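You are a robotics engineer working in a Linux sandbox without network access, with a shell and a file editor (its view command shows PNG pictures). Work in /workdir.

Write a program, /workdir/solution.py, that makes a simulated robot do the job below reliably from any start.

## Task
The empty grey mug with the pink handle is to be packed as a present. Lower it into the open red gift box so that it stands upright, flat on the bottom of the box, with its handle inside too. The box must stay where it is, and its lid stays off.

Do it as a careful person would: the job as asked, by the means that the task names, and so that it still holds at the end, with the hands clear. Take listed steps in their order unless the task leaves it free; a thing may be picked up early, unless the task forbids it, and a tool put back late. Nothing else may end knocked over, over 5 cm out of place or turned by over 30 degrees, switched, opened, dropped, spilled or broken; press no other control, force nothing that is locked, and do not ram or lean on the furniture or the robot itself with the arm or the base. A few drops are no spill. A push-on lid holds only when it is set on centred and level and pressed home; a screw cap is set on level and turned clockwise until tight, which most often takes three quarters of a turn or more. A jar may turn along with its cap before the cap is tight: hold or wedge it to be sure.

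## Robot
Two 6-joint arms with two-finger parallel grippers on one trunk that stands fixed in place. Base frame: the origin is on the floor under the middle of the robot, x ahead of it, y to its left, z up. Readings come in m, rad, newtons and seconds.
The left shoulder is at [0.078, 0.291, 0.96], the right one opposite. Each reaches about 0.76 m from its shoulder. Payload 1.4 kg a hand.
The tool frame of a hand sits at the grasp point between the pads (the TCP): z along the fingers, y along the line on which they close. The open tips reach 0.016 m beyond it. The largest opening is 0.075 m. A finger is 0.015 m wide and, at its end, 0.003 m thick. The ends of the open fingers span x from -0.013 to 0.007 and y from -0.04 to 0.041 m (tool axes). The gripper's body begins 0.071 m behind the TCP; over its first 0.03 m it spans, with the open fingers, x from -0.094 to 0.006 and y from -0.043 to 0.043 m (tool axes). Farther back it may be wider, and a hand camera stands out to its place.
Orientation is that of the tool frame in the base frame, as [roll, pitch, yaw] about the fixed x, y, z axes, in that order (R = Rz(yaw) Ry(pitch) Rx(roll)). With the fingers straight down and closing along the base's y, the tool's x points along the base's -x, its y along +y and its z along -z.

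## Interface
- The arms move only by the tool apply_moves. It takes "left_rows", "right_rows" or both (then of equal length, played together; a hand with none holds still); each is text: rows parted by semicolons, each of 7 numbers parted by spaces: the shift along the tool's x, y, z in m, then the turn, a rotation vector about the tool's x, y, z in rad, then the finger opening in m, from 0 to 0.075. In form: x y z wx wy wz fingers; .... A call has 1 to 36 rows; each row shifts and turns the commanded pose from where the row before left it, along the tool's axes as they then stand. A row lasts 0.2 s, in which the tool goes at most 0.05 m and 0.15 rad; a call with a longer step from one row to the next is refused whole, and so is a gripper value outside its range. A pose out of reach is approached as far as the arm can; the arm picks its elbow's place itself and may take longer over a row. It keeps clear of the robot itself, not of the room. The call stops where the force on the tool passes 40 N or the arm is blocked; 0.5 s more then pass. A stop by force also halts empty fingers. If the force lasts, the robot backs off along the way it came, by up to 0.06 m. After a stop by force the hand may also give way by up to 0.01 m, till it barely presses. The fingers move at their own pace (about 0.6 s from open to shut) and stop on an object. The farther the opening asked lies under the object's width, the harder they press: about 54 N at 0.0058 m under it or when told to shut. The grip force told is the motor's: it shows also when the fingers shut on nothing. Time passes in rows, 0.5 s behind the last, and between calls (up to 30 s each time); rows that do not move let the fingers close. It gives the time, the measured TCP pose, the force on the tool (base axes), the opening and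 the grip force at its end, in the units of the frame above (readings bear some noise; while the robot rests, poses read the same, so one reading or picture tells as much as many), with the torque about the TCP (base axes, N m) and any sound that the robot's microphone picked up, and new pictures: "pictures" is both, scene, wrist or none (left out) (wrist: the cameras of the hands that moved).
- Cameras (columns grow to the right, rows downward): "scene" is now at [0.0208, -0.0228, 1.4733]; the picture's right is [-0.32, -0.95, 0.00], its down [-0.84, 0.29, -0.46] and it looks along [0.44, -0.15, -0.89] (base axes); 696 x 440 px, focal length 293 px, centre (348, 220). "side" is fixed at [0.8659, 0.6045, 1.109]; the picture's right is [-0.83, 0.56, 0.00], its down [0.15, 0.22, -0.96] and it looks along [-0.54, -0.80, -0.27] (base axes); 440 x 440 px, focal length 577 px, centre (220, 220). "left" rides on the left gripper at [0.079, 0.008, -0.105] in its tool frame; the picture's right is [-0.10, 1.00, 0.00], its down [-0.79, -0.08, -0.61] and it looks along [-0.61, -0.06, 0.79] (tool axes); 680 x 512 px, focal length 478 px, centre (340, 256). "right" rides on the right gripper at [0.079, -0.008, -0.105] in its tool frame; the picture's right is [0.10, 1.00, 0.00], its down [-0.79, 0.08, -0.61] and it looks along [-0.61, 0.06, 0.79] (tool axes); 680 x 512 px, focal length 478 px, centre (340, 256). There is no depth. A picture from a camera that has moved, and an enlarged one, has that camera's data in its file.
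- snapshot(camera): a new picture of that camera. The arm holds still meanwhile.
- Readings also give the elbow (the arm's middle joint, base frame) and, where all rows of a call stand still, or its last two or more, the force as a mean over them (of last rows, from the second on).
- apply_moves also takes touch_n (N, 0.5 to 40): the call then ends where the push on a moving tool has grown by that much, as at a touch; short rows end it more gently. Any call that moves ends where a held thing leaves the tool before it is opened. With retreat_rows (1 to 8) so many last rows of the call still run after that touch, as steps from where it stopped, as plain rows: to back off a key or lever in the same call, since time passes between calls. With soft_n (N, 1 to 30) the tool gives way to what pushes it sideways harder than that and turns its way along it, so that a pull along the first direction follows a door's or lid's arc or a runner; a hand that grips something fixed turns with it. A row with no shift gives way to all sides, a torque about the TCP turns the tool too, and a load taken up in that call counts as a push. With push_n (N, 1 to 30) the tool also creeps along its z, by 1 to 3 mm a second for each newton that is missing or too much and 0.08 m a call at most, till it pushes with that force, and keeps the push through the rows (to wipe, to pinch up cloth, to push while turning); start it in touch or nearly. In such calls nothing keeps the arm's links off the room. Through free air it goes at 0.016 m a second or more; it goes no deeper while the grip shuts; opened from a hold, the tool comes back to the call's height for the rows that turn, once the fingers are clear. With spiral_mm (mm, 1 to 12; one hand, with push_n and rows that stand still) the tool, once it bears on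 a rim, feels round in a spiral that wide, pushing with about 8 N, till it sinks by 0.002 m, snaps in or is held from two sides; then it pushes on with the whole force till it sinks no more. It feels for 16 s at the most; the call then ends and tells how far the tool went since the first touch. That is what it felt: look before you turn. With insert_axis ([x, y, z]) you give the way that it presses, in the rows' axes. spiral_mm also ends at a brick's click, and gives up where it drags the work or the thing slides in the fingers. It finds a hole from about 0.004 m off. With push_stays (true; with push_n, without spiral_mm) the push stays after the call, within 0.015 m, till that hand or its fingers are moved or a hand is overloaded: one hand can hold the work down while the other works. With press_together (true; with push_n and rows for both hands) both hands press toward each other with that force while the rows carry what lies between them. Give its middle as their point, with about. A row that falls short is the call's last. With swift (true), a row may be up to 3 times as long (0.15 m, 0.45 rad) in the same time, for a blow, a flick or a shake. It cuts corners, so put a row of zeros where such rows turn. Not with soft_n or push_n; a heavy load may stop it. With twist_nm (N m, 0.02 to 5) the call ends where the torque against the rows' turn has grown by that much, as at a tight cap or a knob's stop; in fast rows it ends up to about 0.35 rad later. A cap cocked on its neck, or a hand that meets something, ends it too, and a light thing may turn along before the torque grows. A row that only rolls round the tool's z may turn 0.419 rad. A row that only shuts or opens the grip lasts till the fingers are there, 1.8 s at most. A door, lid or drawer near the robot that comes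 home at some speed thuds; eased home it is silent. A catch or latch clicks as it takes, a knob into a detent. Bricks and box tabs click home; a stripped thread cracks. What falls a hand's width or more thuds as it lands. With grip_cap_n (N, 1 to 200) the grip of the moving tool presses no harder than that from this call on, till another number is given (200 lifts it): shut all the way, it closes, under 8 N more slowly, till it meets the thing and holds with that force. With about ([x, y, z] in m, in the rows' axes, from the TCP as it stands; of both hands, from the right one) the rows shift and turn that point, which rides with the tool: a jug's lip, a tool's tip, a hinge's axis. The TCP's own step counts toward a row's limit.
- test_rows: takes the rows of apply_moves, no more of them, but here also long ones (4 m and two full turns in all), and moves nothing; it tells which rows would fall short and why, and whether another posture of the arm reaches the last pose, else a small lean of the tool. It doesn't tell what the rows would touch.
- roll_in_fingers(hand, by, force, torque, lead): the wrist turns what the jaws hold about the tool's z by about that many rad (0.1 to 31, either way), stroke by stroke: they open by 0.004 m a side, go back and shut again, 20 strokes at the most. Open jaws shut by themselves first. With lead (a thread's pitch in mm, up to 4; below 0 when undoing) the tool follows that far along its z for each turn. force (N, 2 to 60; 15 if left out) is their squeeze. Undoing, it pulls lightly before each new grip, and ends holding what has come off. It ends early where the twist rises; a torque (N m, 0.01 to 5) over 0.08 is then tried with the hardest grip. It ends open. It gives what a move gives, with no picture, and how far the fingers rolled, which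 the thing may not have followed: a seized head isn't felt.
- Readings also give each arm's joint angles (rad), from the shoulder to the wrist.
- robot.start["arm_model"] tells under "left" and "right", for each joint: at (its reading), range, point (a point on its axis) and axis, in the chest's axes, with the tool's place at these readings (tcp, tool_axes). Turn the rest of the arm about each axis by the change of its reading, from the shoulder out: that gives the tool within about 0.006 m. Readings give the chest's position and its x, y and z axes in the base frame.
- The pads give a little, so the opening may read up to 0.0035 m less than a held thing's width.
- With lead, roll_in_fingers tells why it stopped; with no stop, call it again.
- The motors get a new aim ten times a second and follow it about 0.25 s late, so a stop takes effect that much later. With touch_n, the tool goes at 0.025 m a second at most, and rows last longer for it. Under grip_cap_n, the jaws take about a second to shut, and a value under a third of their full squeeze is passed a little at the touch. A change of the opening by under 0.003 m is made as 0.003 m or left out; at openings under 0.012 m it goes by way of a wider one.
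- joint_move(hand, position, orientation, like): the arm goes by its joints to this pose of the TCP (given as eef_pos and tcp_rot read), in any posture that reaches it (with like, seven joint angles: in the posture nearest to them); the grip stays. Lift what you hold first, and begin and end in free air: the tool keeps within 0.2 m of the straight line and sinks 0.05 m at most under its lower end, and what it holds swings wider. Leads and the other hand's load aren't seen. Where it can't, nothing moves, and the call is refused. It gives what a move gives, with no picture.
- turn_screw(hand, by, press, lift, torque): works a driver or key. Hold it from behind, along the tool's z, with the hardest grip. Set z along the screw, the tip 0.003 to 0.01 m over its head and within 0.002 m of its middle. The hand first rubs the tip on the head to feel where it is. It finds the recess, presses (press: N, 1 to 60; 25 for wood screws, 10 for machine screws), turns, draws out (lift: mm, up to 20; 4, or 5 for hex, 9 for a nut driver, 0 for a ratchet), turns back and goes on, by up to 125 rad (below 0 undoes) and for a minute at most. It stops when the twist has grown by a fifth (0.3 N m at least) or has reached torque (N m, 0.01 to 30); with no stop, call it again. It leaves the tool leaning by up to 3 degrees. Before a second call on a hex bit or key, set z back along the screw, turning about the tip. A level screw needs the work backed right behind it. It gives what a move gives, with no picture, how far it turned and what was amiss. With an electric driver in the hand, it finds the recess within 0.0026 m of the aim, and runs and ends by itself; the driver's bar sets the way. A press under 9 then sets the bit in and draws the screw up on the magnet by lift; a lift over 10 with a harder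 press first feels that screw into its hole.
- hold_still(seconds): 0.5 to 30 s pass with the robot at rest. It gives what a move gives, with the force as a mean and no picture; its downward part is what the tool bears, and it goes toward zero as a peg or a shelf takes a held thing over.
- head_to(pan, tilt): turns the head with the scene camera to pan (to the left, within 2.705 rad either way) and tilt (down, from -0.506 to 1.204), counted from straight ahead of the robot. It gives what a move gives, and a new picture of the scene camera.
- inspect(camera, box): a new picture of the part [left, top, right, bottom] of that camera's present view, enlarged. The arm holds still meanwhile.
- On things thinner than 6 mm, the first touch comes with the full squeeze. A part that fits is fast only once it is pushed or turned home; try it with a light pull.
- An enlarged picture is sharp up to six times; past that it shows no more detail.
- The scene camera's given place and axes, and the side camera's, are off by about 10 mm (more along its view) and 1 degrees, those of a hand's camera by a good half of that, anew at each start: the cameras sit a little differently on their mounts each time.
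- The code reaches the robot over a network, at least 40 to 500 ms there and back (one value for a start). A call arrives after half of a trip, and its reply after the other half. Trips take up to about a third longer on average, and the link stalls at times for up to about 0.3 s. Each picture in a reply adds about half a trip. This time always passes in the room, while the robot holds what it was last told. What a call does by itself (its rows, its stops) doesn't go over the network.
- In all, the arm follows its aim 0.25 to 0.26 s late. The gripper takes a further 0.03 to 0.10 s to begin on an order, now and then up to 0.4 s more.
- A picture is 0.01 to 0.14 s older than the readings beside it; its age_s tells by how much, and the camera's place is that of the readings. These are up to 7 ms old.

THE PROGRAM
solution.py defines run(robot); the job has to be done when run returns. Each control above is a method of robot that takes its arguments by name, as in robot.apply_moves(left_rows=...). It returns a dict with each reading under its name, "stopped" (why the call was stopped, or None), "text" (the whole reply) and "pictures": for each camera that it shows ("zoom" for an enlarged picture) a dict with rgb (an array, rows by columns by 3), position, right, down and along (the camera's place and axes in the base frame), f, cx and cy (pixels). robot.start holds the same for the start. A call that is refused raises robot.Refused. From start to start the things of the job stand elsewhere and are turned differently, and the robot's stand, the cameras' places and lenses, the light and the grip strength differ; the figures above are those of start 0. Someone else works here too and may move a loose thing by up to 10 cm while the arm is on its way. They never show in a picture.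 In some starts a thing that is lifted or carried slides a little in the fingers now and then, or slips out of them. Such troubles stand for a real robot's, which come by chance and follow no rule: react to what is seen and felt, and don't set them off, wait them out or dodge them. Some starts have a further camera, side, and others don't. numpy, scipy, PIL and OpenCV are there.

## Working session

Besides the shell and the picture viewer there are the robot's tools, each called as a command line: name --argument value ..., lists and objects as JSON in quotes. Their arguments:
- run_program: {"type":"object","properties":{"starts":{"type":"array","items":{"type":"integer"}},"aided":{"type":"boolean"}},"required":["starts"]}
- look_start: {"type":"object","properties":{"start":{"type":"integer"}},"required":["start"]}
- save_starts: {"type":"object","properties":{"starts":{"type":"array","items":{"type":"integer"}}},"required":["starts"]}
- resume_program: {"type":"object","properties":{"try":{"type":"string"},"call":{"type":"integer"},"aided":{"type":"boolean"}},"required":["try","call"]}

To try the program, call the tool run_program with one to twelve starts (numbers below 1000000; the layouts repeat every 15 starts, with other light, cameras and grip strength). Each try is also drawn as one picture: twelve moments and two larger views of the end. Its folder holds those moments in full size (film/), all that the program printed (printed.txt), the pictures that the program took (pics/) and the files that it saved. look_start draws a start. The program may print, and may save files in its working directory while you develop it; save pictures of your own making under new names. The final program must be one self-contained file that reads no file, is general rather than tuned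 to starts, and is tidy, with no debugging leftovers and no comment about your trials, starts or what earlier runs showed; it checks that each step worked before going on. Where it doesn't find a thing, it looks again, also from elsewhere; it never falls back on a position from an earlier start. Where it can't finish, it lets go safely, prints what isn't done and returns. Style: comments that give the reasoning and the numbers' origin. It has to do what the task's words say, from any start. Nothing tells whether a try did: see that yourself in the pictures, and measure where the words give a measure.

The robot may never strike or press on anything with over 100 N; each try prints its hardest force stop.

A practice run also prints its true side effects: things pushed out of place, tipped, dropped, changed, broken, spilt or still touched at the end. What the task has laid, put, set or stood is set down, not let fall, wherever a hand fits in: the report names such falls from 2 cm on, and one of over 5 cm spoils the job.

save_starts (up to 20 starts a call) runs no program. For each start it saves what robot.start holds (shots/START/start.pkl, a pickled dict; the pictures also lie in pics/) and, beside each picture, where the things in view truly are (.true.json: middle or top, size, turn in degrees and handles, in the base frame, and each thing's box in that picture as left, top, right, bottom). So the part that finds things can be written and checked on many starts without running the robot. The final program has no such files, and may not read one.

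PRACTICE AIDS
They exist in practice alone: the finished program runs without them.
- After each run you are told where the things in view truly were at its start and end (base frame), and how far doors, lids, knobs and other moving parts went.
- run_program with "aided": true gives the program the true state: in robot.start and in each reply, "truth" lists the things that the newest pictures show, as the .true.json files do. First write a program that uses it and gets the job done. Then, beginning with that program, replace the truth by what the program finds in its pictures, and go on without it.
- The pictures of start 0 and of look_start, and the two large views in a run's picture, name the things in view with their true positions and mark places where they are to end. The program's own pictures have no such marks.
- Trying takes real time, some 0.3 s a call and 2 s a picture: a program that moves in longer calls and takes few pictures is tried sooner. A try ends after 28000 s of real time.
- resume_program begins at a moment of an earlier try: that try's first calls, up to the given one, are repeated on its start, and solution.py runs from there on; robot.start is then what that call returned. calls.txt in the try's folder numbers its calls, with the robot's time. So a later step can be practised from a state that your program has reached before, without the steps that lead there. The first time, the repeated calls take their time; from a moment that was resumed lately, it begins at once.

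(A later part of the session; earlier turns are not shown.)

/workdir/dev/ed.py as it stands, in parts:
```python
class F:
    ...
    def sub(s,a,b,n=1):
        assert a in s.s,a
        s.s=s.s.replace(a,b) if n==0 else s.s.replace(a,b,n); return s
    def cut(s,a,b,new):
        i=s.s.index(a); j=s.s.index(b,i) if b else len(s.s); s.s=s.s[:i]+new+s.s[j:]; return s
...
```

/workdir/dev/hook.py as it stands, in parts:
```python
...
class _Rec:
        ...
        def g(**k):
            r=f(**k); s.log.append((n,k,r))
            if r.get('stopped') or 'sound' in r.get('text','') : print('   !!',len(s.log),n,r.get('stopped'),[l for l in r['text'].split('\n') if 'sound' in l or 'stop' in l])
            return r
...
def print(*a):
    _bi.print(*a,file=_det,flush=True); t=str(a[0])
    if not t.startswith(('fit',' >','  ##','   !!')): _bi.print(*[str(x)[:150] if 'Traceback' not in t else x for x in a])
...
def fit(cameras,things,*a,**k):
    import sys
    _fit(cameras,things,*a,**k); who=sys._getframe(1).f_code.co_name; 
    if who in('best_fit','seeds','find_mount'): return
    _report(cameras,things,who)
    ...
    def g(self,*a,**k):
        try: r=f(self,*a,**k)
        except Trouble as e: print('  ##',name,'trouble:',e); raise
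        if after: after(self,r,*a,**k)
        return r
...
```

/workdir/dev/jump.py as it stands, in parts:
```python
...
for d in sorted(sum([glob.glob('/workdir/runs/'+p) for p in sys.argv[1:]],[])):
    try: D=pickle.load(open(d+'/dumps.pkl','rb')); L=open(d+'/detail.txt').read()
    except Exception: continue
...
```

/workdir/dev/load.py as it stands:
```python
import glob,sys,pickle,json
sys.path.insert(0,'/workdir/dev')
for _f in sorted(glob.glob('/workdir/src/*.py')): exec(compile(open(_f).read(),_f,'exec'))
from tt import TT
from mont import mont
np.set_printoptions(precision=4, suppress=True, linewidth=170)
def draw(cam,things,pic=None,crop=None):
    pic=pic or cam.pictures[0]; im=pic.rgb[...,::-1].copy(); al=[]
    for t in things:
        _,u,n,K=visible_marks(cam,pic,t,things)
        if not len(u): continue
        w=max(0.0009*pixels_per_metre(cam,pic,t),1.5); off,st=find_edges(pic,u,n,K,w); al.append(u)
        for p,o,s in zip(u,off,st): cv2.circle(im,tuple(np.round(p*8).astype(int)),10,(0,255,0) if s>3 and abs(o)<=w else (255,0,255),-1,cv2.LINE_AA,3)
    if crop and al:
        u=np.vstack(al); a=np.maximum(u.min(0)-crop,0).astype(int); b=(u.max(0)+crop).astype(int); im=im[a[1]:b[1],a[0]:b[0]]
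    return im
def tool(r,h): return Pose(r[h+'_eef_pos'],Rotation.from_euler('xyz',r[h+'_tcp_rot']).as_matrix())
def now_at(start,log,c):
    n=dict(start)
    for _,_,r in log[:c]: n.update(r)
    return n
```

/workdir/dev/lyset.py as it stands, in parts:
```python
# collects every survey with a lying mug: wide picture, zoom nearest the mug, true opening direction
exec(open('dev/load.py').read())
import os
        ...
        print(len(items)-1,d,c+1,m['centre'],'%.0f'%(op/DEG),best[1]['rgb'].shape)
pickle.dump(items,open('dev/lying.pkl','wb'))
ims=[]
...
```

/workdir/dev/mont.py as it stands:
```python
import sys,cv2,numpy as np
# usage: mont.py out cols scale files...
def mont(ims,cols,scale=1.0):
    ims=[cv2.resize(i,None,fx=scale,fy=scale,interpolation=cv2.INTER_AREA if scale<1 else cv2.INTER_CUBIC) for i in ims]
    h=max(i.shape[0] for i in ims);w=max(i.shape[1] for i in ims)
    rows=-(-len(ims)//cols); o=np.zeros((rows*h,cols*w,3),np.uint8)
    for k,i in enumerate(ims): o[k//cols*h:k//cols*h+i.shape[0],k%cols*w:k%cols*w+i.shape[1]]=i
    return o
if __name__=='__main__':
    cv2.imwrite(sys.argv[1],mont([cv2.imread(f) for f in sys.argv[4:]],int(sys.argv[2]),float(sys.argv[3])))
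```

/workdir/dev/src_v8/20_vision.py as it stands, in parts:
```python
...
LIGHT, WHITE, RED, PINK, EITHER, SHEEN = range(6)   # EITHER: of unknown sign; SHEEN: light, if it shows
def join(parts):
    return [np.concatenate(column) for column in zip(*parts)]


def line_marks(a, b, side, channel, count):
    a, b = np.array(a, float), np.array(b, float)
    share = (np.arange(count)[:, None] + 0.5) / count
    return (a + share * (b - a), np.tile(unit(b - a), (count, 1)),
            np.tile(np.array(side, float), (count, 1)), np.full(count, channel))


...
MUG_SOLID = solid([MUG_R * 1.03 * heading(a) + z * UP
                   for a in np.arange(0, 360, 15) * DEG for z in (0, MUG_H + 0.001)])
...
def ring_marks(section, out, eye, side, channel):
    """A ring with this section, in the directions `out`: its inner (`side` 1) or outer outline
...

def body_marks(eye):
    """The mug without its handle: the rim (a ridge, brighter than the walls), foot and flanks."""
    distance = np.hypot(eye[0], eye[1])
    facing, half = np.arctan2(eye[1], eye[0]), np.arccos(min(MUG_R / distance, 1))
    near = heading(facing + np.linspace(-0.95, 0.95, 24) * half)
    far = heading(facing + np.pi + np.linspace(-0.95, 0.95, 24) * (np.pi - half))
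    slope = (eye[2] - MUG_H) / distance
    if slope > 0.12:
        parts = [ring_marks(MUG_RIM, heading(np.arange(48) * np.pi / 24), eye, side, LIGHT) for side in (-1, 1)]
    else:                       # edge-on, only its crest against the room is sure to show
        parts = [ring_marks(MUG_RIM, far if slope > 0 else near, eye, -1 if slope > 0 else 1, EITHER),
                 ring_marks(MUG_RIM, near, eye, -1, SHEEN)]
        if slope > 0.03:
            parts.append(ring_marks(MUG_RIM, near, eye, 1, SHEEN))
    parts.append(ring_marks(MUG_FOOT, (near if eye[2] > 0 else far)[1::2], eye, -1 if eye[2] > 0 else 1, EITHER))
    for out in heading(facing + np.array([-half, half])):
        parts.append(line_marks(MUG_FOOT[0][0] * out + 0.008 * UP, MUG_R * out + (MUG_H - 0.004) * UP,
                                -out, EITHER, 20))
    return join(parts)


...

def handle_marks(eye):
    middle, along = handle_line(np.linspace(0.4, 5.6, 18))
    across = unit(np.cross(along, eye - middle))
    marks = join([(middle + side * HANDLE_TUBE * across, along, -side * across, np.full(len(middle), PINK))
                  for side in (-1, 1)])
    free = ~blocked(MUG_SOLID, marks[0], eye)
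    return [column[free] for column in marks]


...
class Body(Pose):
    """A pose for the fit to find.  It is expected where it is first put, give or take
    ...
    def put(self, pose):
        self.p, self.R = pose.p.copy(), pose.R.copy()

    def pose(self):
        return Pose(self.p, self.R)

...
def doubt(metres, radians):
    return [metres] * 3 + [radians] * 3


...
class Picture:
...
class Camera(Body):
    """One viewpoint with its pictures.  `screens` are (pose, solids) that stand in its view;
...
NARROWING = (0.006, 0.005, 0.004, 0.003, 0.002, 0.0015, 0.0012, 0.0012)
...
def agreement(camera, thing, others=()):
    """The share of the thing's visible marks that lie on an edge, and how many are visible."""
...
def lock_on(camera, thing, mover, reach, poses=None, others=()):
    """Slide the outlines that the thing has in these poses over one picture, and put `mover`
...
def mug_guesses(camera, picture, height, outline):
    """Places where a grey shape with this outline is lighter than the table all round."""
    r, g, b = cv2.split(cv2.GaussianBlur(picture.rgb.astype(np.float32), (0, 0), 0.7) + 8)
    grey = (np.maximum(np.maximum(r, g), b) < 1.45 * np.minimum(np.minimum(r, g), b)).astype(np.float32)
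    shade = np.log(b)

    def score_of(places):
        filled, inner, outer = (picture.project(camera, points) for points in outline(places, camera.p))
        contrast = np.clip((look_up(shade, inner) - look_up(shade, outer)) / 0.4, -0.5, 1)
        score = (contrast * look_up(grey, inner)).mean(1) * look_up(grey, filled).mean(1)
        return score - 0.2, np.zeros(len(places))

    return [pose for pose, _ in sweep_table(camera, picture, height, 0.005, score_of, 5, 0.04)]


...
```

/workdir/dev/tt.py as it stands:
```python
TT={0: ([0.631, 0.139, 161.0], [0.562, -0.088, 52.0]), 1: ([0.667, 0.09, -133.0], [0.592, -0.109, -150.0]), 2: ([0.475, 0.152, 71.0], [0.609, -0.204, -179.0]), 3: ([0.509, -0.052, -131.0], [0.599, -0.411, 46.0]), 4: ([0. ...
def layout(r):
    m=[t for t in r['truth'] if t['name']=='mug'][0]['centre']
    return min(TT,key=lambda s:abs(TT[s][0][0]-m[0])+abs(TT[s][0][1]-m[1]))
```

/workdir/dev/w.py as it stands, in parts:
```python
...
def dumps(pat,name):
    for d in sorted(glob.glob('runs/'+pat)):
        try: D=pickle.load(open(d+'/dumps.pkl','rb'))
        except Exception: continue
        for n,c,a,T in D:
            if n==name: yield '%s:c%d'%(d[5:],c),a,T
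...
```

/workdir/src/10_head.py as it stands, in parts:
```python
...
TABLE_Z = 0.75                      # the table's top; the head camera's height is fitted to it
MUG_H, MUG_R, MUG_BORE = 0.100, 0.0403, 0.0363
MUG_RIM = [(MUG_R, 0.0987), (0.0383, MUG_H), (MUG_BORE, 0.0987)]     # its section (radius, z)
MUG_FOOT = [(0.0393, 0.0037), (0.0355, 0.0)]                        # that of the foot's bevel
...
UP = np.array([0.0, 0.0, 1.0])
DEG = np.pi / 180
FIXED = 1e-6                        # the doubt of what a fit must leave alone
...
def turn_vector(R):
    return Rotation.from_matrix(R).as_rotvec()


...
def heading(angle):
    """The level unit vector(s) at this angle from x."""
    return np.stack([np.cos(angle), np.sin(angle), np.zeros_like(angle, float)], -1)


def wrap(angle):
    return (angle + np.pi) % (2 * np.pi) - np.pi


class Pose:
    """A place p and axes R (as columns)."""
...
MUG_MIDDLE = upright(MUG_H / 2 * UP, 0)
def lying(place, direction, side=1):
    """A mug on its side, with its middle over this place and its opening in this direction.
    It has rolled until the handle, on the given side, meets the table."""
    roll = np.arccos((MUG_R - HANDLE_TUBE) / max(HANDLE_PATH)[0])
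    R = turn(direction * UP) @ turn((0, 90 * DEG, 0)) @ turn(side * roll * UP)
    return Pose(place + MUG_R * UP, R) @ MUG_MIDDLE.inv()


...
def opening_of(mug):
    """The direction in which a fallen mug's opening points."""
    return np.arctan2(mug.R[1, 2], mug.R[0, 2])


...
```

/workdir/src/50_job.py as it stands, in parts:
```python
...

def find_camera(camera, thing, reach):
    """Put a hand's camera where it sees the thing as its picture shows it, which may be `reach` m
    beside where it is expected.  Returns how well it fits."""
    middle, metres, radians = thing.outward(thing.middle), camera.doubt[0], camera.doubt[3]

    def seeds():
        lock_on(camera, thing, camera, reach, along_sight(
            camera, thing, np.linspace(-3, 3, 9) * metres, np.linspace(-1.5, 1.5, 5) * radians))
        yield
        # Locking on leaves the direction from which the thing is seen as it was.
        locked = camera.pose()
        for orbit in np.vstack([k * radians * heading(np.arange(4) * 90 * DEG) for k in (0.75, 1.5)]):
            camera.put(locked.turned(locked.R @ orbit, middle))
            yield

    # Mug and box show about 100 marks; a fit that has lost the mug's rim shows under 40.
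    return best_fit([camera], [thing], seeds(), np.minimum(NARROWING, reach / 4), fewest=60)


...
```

View /workdir/dev/o.jpg

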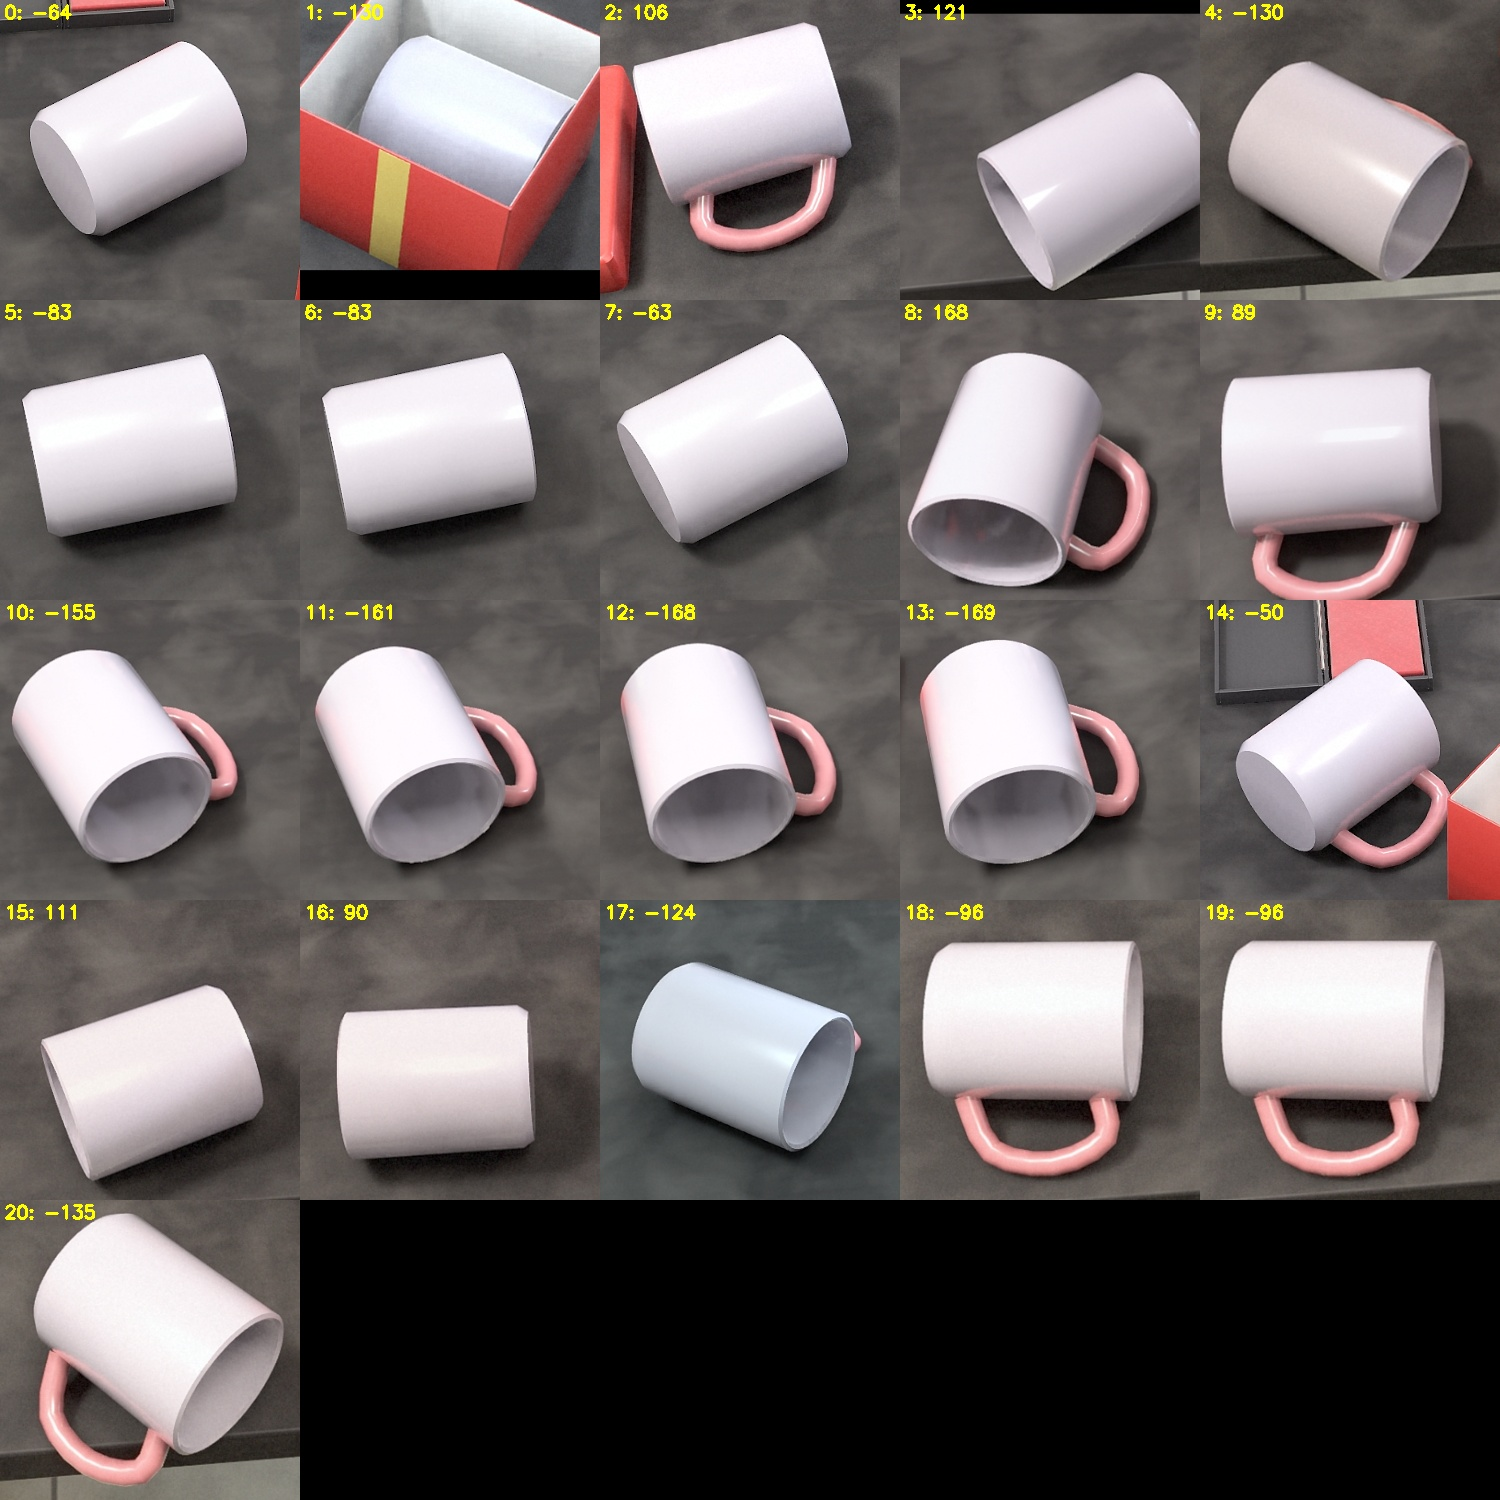

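```bash
cd /workdir && cat > dev/ly2.py <<'E'
exec(open('dev/load.py').read())
items=pickle.load(open('dev/lying.pkl','rb')); ims=[]
sel=[int(a) for a in sys.argv[1:]] or range(len(items))
for i in sel:
    it=items[i]
    if i==1: continue
    P=Picture(it['zoom']); wide=Picture(it['wide']); camera=Camera(P.told,doubt(FIXED,FIXED),[P])
    gs=mug_guesses(wide.told,wide,TABLE_Z,lying_outline); c=np.array(it['T']['mug']['centre'])
    rank=int(np.argmin([np.linalg.norm((g.p-c)[:2]) for g in gs])); guess=gs[rank]
    mug=Body(guess,[0.03,0.03,0.015,0.02,0.02,0.3],lying_marks,[MUG_SOLID],MUG_MIDDLE.p); fits=[]
    for directions in np.arange(0,360,7.5).reshape(8,6)*DEG:
        lock_on(camera,mug,mug,0.03,[lying(guess.p,d) for d in directions]); mug.expected=mug.pose()
        fit([camera],[mug],(0.006,)+NARROWING); fits.append((*agreement(camera,mug),mug.pose()))
    fits.sort(key=lambda f:-f[0])
    err=lambda f:abs(wrap(opening_of(f[2])-it['opening']))/DEG
    good=[f for f in fits if err(f)<20][:1]; flip=[f for f in fits if err(f)>160][:1]
    print(i,'true %.0f rank %d off %.0f'%(it['opening']/DEG,rank,1e3*np.linalg.norm((guess.p-c)[:2])),'OK ' if err(fits[0])<10 else 'BAD',' '.join('%.2f/%d e%.0f'%(f[0],f[1],err(f)) for f in good+flip))
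    if len(sys.argv)>1:
        for f in good+flip: mug.put(f[2]); ims.append(cv2.resize(draw(camera,[mug],crop=20),(450,450)))
if ims: cv2.imwrite('dev/o.jpg',np.vstack([np.hstack(ims[i:i+4]) for i in range(0,len(ims)-3,4)]))
E
python3 dev/ly2.py; python3 dev/ly2.py 8 10 13 14 >/dev/null
```

```text
0 true -64 rank 0 off 8 OK  0.98/92 e2 0.56/164 e180
2 true 106 rank 0 off 32 OK  0.92/92 e1 0.75/92 e179
3 true 121 rank 0 off 30 OK  0.91/164 e0 0.76/92 e180
4 true -130 rank 0 off 19 OK  0.88/164 e0 0.78/92 e178
5 true -83 rank 0 off 2 OK  0.99/92 e1 0.73/92 e179
6 true -83 rank 0 off 5 OK  0.99/92 e1 0.72/92 e179
7 true -63 rank 0 off 12 OK  0.97/92 e2 0.59/164 e179
8 true 168 rank 0 off 21 BAD 0.71/164 e1 0.72/92 e179
9 true 89 rank 0 off 21 OK  0.91/92 e1 0.83/92 e178
10 true -155 rank 0 off 29 BAD 0.69/164 e2 0.76/92 e178
11 true -161 rank 1 off 30 BAD 0.71/164 e3 0.83/92 e178
12 true -168 rank 2 off 31 BAD 0.70/164 e2 0.73/92 e179
13 true -169 rank 2 off 28 BAD 0.68/164 e2 0.85/92 e178
14 true -50 rank 0 off 6 OK  0.90/92 e0 0.55/164 e177
15 true 111 rank 4 off 19 OK  0.99/92 e0 0.74/92 e180
16 true 90 rank 0 off 23 OK  0.99/92 e0 0.76/92 e180
17 true -124 rank 0 off 24 OK  0.76/164 e2 0.64/92 e176
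18 true -96 rank 0 off 34 OK  0.97/92 e0 0.79/92 e179
19 true -96 rank 0 off 37 OK  0.91/164 e1 0.78/92 e180
20 true -135 rank 0 off 24 OK  0.89/164 e1 0.73/92 e180
```

View /workdir/dev/o.jpg

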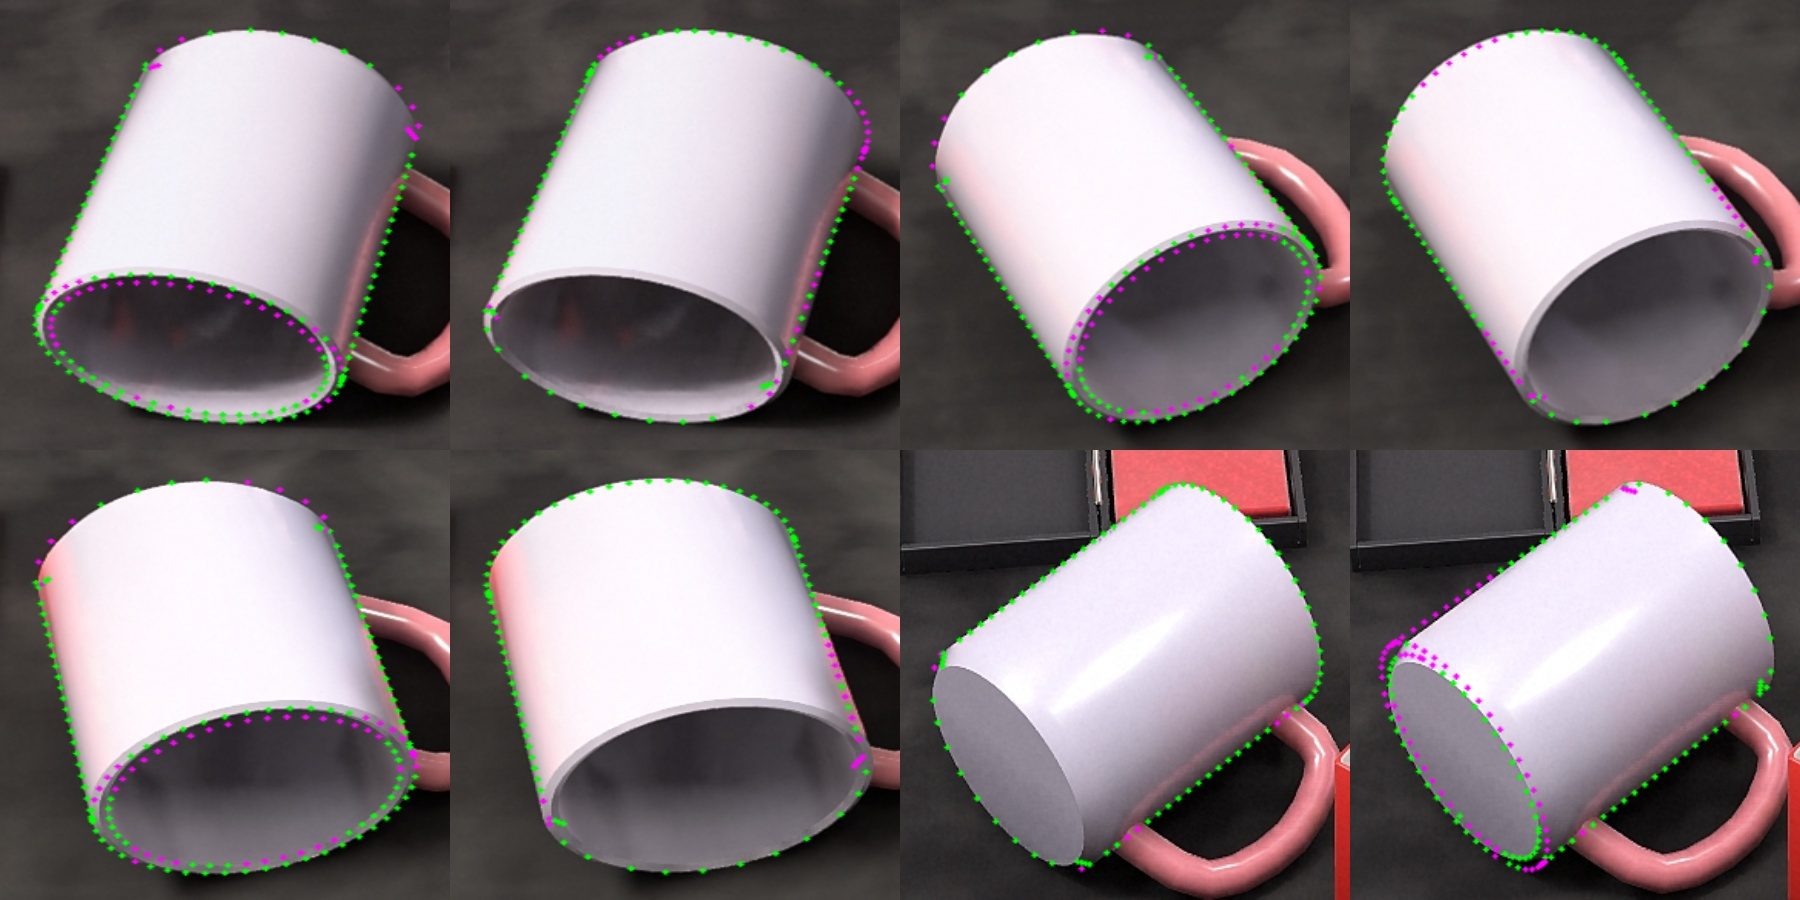

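```bash
cd /workdir && cp -r src dev/src_v9 && python3 - <<'E'
import sys; sys.path.insert(0,'dev')
from ed import F
with F('src/20_vision.py') as f:
    f.cut('def body_marks(eye):','def handle_marks','''def wall_from(eye):
    """Directions from the mug's axis to the near and the far part of its wall, and to its two flanks."""
    facing, half = np.arctan2(eye[1], eye[0]), np.arccos(min(MUG_R / np.hypot(eye[0], eye[1]), 1))
    shares = np.linspace(-0.95, 0.95, 24)
    return (heading(facing + shares * half), heading(facing + np.pi + shares * (np.pi - half)),
            heading(facing + np.array([-half, half])))


def body_marks(eye):
    """The mug without its handle: the rim (a ridge, brighter than the walls), foot and flanks."""
    near, far, flanks = wall_from(eye)
    slope = (eye[2] - MUG_H) / np.hypot(eye[0], eye[1])
    if slope > 0.12:
        parts = [ring_marks(MUG_RIM, heading(np.arange(48) * np.pi / 24), eye, side, LIGHT) for side in (-1, 1)]
    else:                       # edge-on, only its crest against the room is sure to show
        parts = [ring_marks(MUG_RIM, far if slope > 0 else near, eye, -1 if slope > 0 else 1, EITHER),
                 ring_marks(MUG_RIM, near, eye, -1, SHEEN)]
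        if slope > 0.03:
            parts.append(ring_marks(MUG_RIM, near, eye, 1, SHEEN))
    parts.append(ring_marks(MUG_FOOT, (near if eye[2] > 0 else far)[1::2], eye, -1 if eye[2] > 0 else 1, EITHER))
    parts += [line_marks(MUG_FOOT[0][0] * out + 0.008 * UP, MUG_R * out + (MUG_H - 0.004) * UP, -out, EITHER, 20)
              for out in flanks]
    return join(parts)


def lying_marks(eye):
    """A mug on its side is lit on its wall: it shows its outline, and where the wall gives way to
    the bore or the foot's flat.  Seen side-on, only the foot's bevel tells the two ends apart."""
    near, far, flanks = wall_from(eye)
    edge_on = 0.12 * np.hypot(eye[0], eye[1])
    parts = [ring_marks(MUG_RIM, far if eye[2] > MUG_H else near, eye, -1 if eye[2] > MUG_H else 1, EITHER),
             ring_marks(MUG_FOOT, near if eye[2] > 0 else far, eye, -1 if eye[2] > 0 else 1, EITHER)]
    if abs(eye[2] - MUG_H / 2) > MUG_H / 2 + edge_on:
        parts.append(ring_marks(MUG_RIM if eye[2] > 0 else MUG_FOOT[1:], near, eye, 1, EITHER))
    for out in flanks:
        corners = [radius * out + z * UP for radius, z in (MUG_RIM[0], *MUG_FOOT)]
        parts += [line_marks(*corners[:2], -out, EITHER, 20), line_marks(*corners[1:], -out, EITHER, 4)]
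    return join(parts)


''')
E
python3 dev/ly2.py; python3 dev/ly2.py 8 10 13 14 >/dev/null
```

```text
0 true -64 rank 0 off 8 OK  0.97/120 e2 0.72/120 e179
2 true 106 rank 0 off 32 OK  0.94/96 e1 0.85/96 e179
3 true 121 rank 0 off 30 OK  0.96/120 e0 0.76/120 e179
4 true -130 rank 0 off 19 OK  0.90/120 e0 0.71/120 e177
5 true -83 rank 0 off 2 OK  0.99/96 e1 0.82/96 e179
6 true -83 rank 0 off 5 OK  0.99/96 e1 0.83/96 e179
7 true -63 rank 0 off 12 OK  0.96/120 e1 0.66/96 e178
8 true 168 rank 0 off 21 OK  0.86/120 e2 0.80/120 e176
9 true 89 rank 0 off 21 OK  0.91/96 e1 0.83/96 e178
10 true -155 rank 0 off 29 OK  0.93/120 e2 0.87/120 e179
11 true -161 rank 1 off 30 OK  0.92/120 e2 0.85/120 e178
12 true -168 rank 2 off 31 OK  0.92/120 e2 0.88/120 e178
13 true -169 rank 2 off 28 OK  0.95/120 e2 0.86/120 e178
14 true -50 rank 0 off 6 OK  0.93/120 e0 0.78/120 e179
15 true 111 rank 4 off 19 OK  0.98/96 e0 0.80/96 e180
16 true 90 rank 0 off 23 OK  0.97/96 e1 0.83/96 e179
17 true -124 rank 0 off 24 OK  0.88/120 e1 0.59/120 e175
18 true -96 rank 0 off 34 OK  0.95/120 e1 0.80/120 e179
19 true -96 rank 0 off 37 OK  0.95/120 e1 0.80/120 e178
20 true -135 rank 0 off 24 OK  0.93/120 e1 0.71/120 e180
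```

View /workdir/dev/o.jpg

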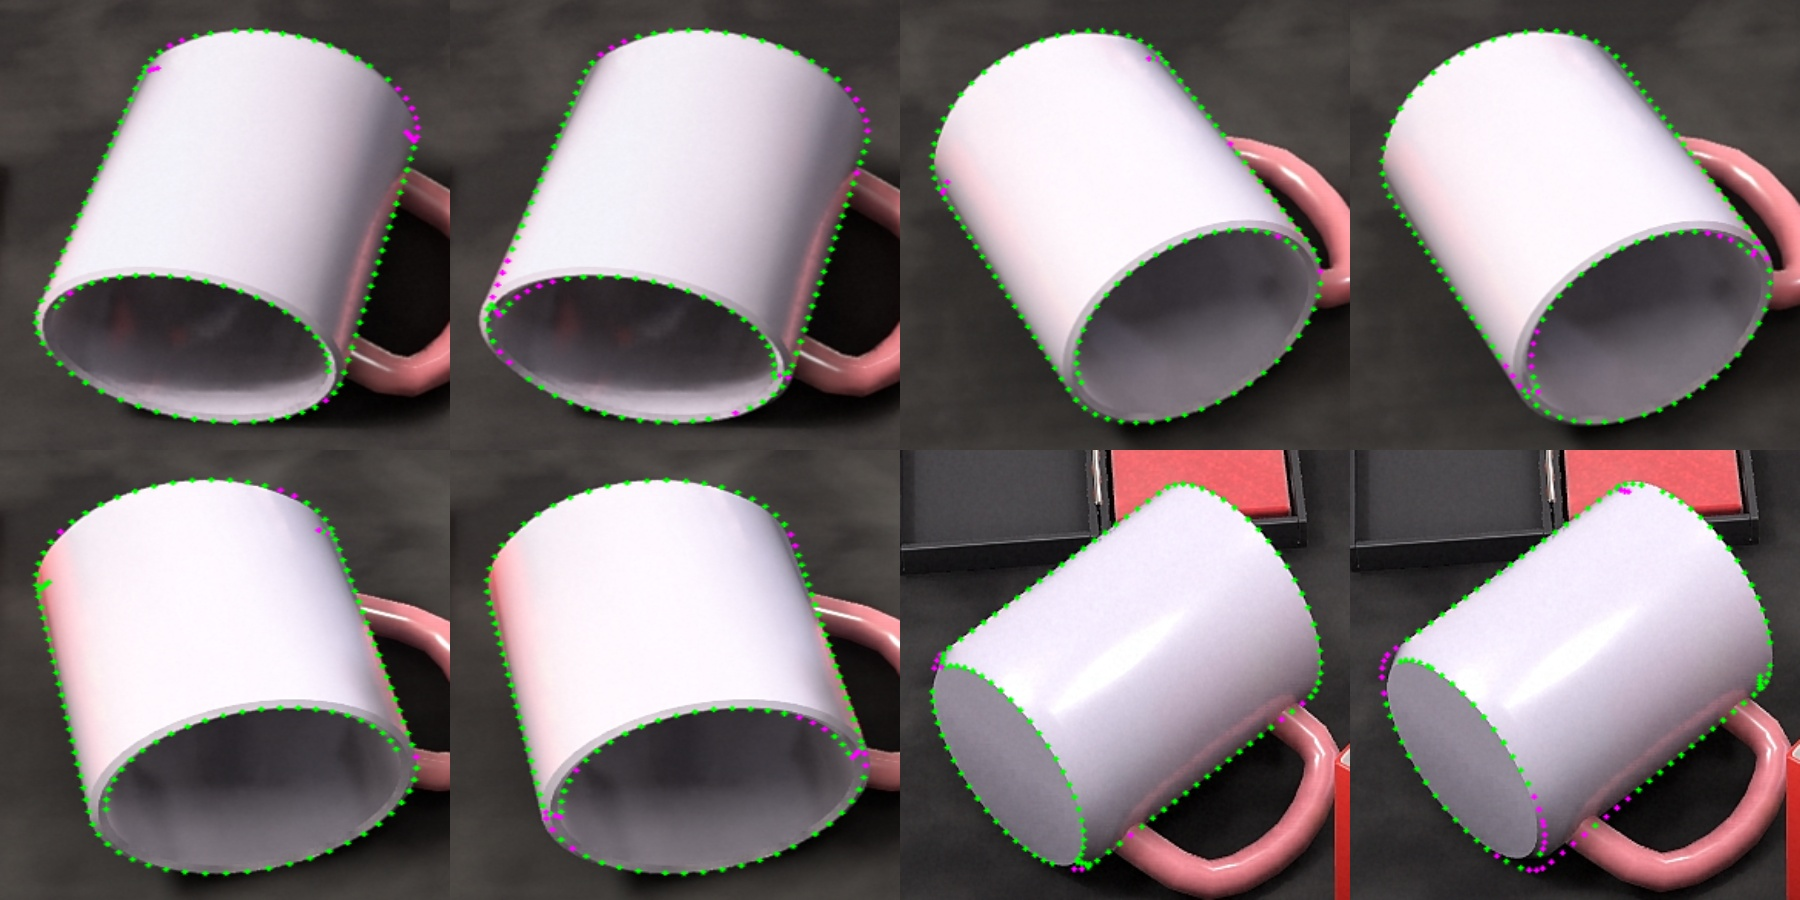

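```bash
cd /workdir && python3 - <<'E'
import sys; sys.path.insert(0,'dev')
from ed import F
with F('src/20_vision.py') as f:
    f.cut('    edge_on = 0.12 *','def handle_marks','''    slope = (eye[2] - np.clip(eye[2], 0, MUG_H)) / np.hypot(eye[0], eye[1])
    parts = [ring_marks(MUG_RIM, far if slope > 0 else near, eye, -1 if slope > 0 else 1, EITHER),
             ring_marks(MUG_FOOT, far if slope < 0 else near, eye, 1 if slope < 0 else -1, EITHER)]
    if abs(slope) > 0.12:
        parts.append(ring_marks(MUG_RIM if slope > 0 else MUG_FOOT[1:], near, eye, 1, EITHER))
    for out in flanks:
        corners = [radius * out + z * UP for radius, z in (MUG_RIM[0], *MUG_FOOT)]
        parts.append(line_marks(*corners[:2], -out, EITHER, 20))
        if slope < 0.4:         # from farther round, the wall hides the bevel
            parts.append(line_marks(*corners[1:], -out, EITHER, 4))
    return join(parts)


''')
    f.sub("score_of, 5, 0.04)","score_of, 7, 0.04)")
E
python3 dev/ly2.py | awk '{print $1,$8,$9,$11}' | tr '\n' ';'; cat > dev/ly3.py <<'E'
exec(open('dev/load.py').read())
import re
ims=[]
for d in sorted(glob.glob('runs/03[3-9]*')):
    try: D=pickle.load(open(d+'/dumps.pkl','rb')); L=open(d+'/detail.txt').read()
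    except Exception: continue
    for name,c,a,_ in D:
        if name!='find_camera' or a[1][4]!='lying_marks': continue
        k=a[0]; cam=Camera(Pose(k[1],k[2]),k[3],[Picture(p) for p in k[4]],[(Pose(p,R),s) for p,R,s in k[5]],(Pose(k[6][0],k[6][1]),k[6][2]))
        cam.pivot=k[7] and Pose(*k[7]); mug=Body(Pose(a[1][1],a[1][2]),a[1][3],lying_marks)
        s=find_camera(cam,mug,a[2][1]); m=re.search(r'c%d locate_hand \| (.*)'%c,L)
        print(d[5:],c,'%.2f/%d'%agreement(cam,mug),np.round((cam.p-cam.expected.p)*1e3),np.round(turn_vector(cam.R@cam.expected.R.T)/DEG,1),'| was',m and m[1])
        im=cv2.resize(draw(cam,[mug]),(340,256)); cv2.putText(im,d[5:]+' %d'%c,(4,14),0,0.5,(0,255,255),1); ims.append(im)
ims+=[ims[0]*0]*(-len(ims)%6)
cv2.imwrite('dev/o.jpg',np.vstack([np.hstack(ims[i:i+6]) for i in range(0,len(ims),6)]))
E
python3 dev/ly3.py
```

```text
0 OK 0.97/120 0.72/120;2 OK 0.84/96 0.84/96;3 OK 0.96/120 0.76/120;4 OK 0.90/120 0.71/120;5 OK 0.99/96 0.82/96;6 OK 0.99/96 0.83/96;7 OK 0.96/120 0.66/96;8 OK 0.91/112 0.80/120;9 OK 0.91/96 0.82/96;10 OK 0.97/112 0.87/120;11 OK 0.96/112 0.85/120;12 OK 0.95/112 0.88/120;13 OK 0.96/112 0.86/120;14 OK 0.93/120 0.78/120;15 OK 0.98/96 0.81/96;16 OK 0.97/96 0.83/96;17 OK 0.90/112 0.59/120;18 OK 0.95/120 0.80/120;19 OK 0.95/120 0.82/120;20 OK 0.93/120 0.71/120;033_start87 16 1.00/81 [-2. -8. -1.] [-3.9 -0.9  1. ] | was 0.84/139 | cam[-2.0, -7.0, -1.0] [-3.9, -0.9, 1.0]
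033_start87 18 1.00/66 [-1. -1.  3.] [-0.3  0.4  0.4] | was 0.88/122 | cam[-1.0, -1.0, 3.0] [-0.3, 0.4, 0.4]
034_start211 16 0.87/92 [-12.  -3.  -2.] [ 4.  -1.1 -1.1] | was 0.84/148 | cam[-12.0, -3.0, -2.0] [4.0, -1.1, -1.1]
034_start211 18 0.91/68 [-2. -1.  2.] [ 0.2  0.3 -0.2] | was 0.86/125 | cam[-2.0, -1.0, 2.0] [0.2, 0.3, -0.3]
037_start59 12 0.85/103 [-8.  4.  6.] [3.6 1.2 1.3] | was 0.83/84 | cam[-10.0, 5.0, 4.0] [3.4, 0.5, 1.3]
037_start59 14 0.85/94 [10.  6. -0.] [-1.3  3.4 -0.2] | was 0.83/77 | cam[13.0, 7.0, -1.0] [-2.2, 5.0, -0.2]
038_start59 15 0.86/109 [-8.  3.  7.] [3.6 1.6 0.9] | was 0.85/87 | cam[-6.0, 7.0, 2.0] [2.1, 2.2, 0.8]
038_start59 17 0.91/85 [1. 1. 2.] [ 1.7 -1.5  0.3] | was 0.92/73 | cam[5.0, 4.0, 1.0] [0.4, 0.6, 0.1]
038_start59 62 0.85/105 [ 5. -5. -0.] [-2.1  4.1 -0.5] | was 0.86/84 | cam[1.0, -7.0, 0.0] [-1.7, 2.2, -0.7]
038_start59 64 0.92/93 [11.  6. -2.] [-0.5  4.2  0.1] | was 0.94/77 | cam[14.0, 5.0, -2.0] [-0.6, 5.4, 0.1]
038_start59 89 0.89/120 [ 1. -1.  4.] [-0.1  0.6 -1.5] | was 0.89/92 | cam[-1.0, -0.0, 2.0] [-0.3, -0.2, -1.6]
038_start59 91 0.90/102 [-7.  2.  0.] [ 1.1 -2.7 -0. ] | was 0.94/83 | cam[-1.0, 1.0, 0.0] [0.7, -0.2, -0.1]
038_start59 128 0.97/79 [ 1. -1.  1.] [3.4 1.7 0. ] | was 0.94/135 | cam[1.0, -1.0, 1.0] [3.4, 1.6, 0.0]
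038_start59 130 0.88/64 [ 4. -4.  3.] [0.6 1.  0.8] | was 0.97/120 | cam[1.0, 0.0, 5.0] [-0.3, 0.8, -0.3]
039_start120 82 0.68/120 [-20.  -0.  -4.] [ 2.2 -3.5 -0.7] | was 0.91/92 | cam[-3.0, -1.0, -5.0] [2.0, -2.6, -0.9]
039_start120 84 0.90/116 [ 0.  3. -7.] [ 0.1 -1.9 -0.6] | was 0.91/88 | cam[2.0, 2.0, -0.0] [-0.2, -0.4, -0.2]
039_start120 124 0.78/120 [-44.  22. -18.] [ 1.1 -3.2 -1. ] | was 0.88/92 | cam[-28.0, 3.0, 1.0] [6.7, -0.8, -1.1]
039_start120 126 0.92/120 [ 1.  5. -7.] [-0.  -2.2 -0.7] | was 0.88/92 | cam[2.0, 6.0, -0.0] [-0.8, -0.5, -0.3]
039_start121 49 0.87/120 [  2.   4. -24.] [ 3.5 -2.4  0.9] | was 0.91/92 | cam[4.0, 2.0, -17.0] [3.8, -0.8, 0.9]
039_start121 51 0.86/120 [-0. -6. -1.] [ 3.8  0.5 -0.8] | was 0.90/92 | cam[3.0, -10.0, 4.0] [4.7, 2.3, -0.4]
039_start121 79 0.88/120 [ -2. -12.  -8.] [ 3.   0.1 -0.4] | was 0.88/92 | cam[-4.0, -5.0, 2.0] [-1.0, 0.2, -0.0]
039_start121 81 0.86/120 [-3.  9. -3.] [-1.1 -2.  -0. ] | was 0.89/92 | cam[-4.0, 13.0, 1.0] [-2.8, -1.5, -0.1]
039_start121 108 0.83/120 [ -5.   1. -12.] [-0.2 -1.5 -0.3] | was 0.91/92 | cam[-4.0, 4.0, -2.0] [-2.5, -0.3, 0.2]
039_start121 110 0.87/120 [ 1. -1. -4.] [ 1.6 -0.8 -0.1] | was 0.88/92 | cam[1.0, 2.0, 0.0] [0.3, -0.2, -0.2]
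039_start125 62 0.92/112 [  3.   6. -10.] [-0.9 -1.3 -1.4] | was 0.85/164 | cam[-2.0, 3.0, -5.0] [0.7, -3.0, -1.5]
039_start125 64 0.87/112 [ 6.  3. -2.] [-2.   2.4  0.2] | was 0.86/164 | cam[5.0, 2.0, 2.0] [-0.7, 1.7, -0.0]
039_start126 49 0.96/78 [ 22.   2. -18.] [3.4 1.2 0.3] | was 0.87/135 | cam[21.0, 1.0, -18.0] [3.5, 1.1, 0.3]
039_start126 51 0.91/55 [1. 2. 1.] [-0.   0.2 -0.3] | was 0.86/104 | cam[2.0, 2.0, -0.0] [-0.1, 0.1, -0.4]
039_start127 38 0.86/120 [ 0. -2.  6.] [2.2 0.  1.3] | was 0.92/92 | cam[-6.0, 1.0, 2.0] [1.1, -2.1, 1.3]
039_start127 40 0.86/112 [ 7. -2.  4.] [ 1.1  2.3 -0. ] | was 0.89/84 | cam[3.0, -0.0, 2.0] [0.3, 0.6, -0.0]
039_start127 68 0.95/112 [  3.  -3. -10.] [ 3.9 -1.3  0.3] | was 0.90/164 | cam[4.0, -1.0, -7.0] [3.2, -0.9, 0.2]
039_start127 70 0.96/112 [-1. -1. -2.] [ 0.8 -0.3 -0. ] | was 0.85/164 | cam[2.0, 0.0, 1.0] [0.1, 0.9, -0.0]
039_start127 118 0.97/69 [ 2. -8. -4.] [ 0.5 -0.9  0.9] | was 0.87/125 | cam[2.0, -8.0, -4.0] [0.6, -0.9, 0.8]
039_start127 120 0.97/59 [-1.  3.  0.] [-0.  -0.2 -0.2] | was 0.86/115 | cam[-1.0, 3.0, 0.0] [0.0, -0.3, -0.2]
```

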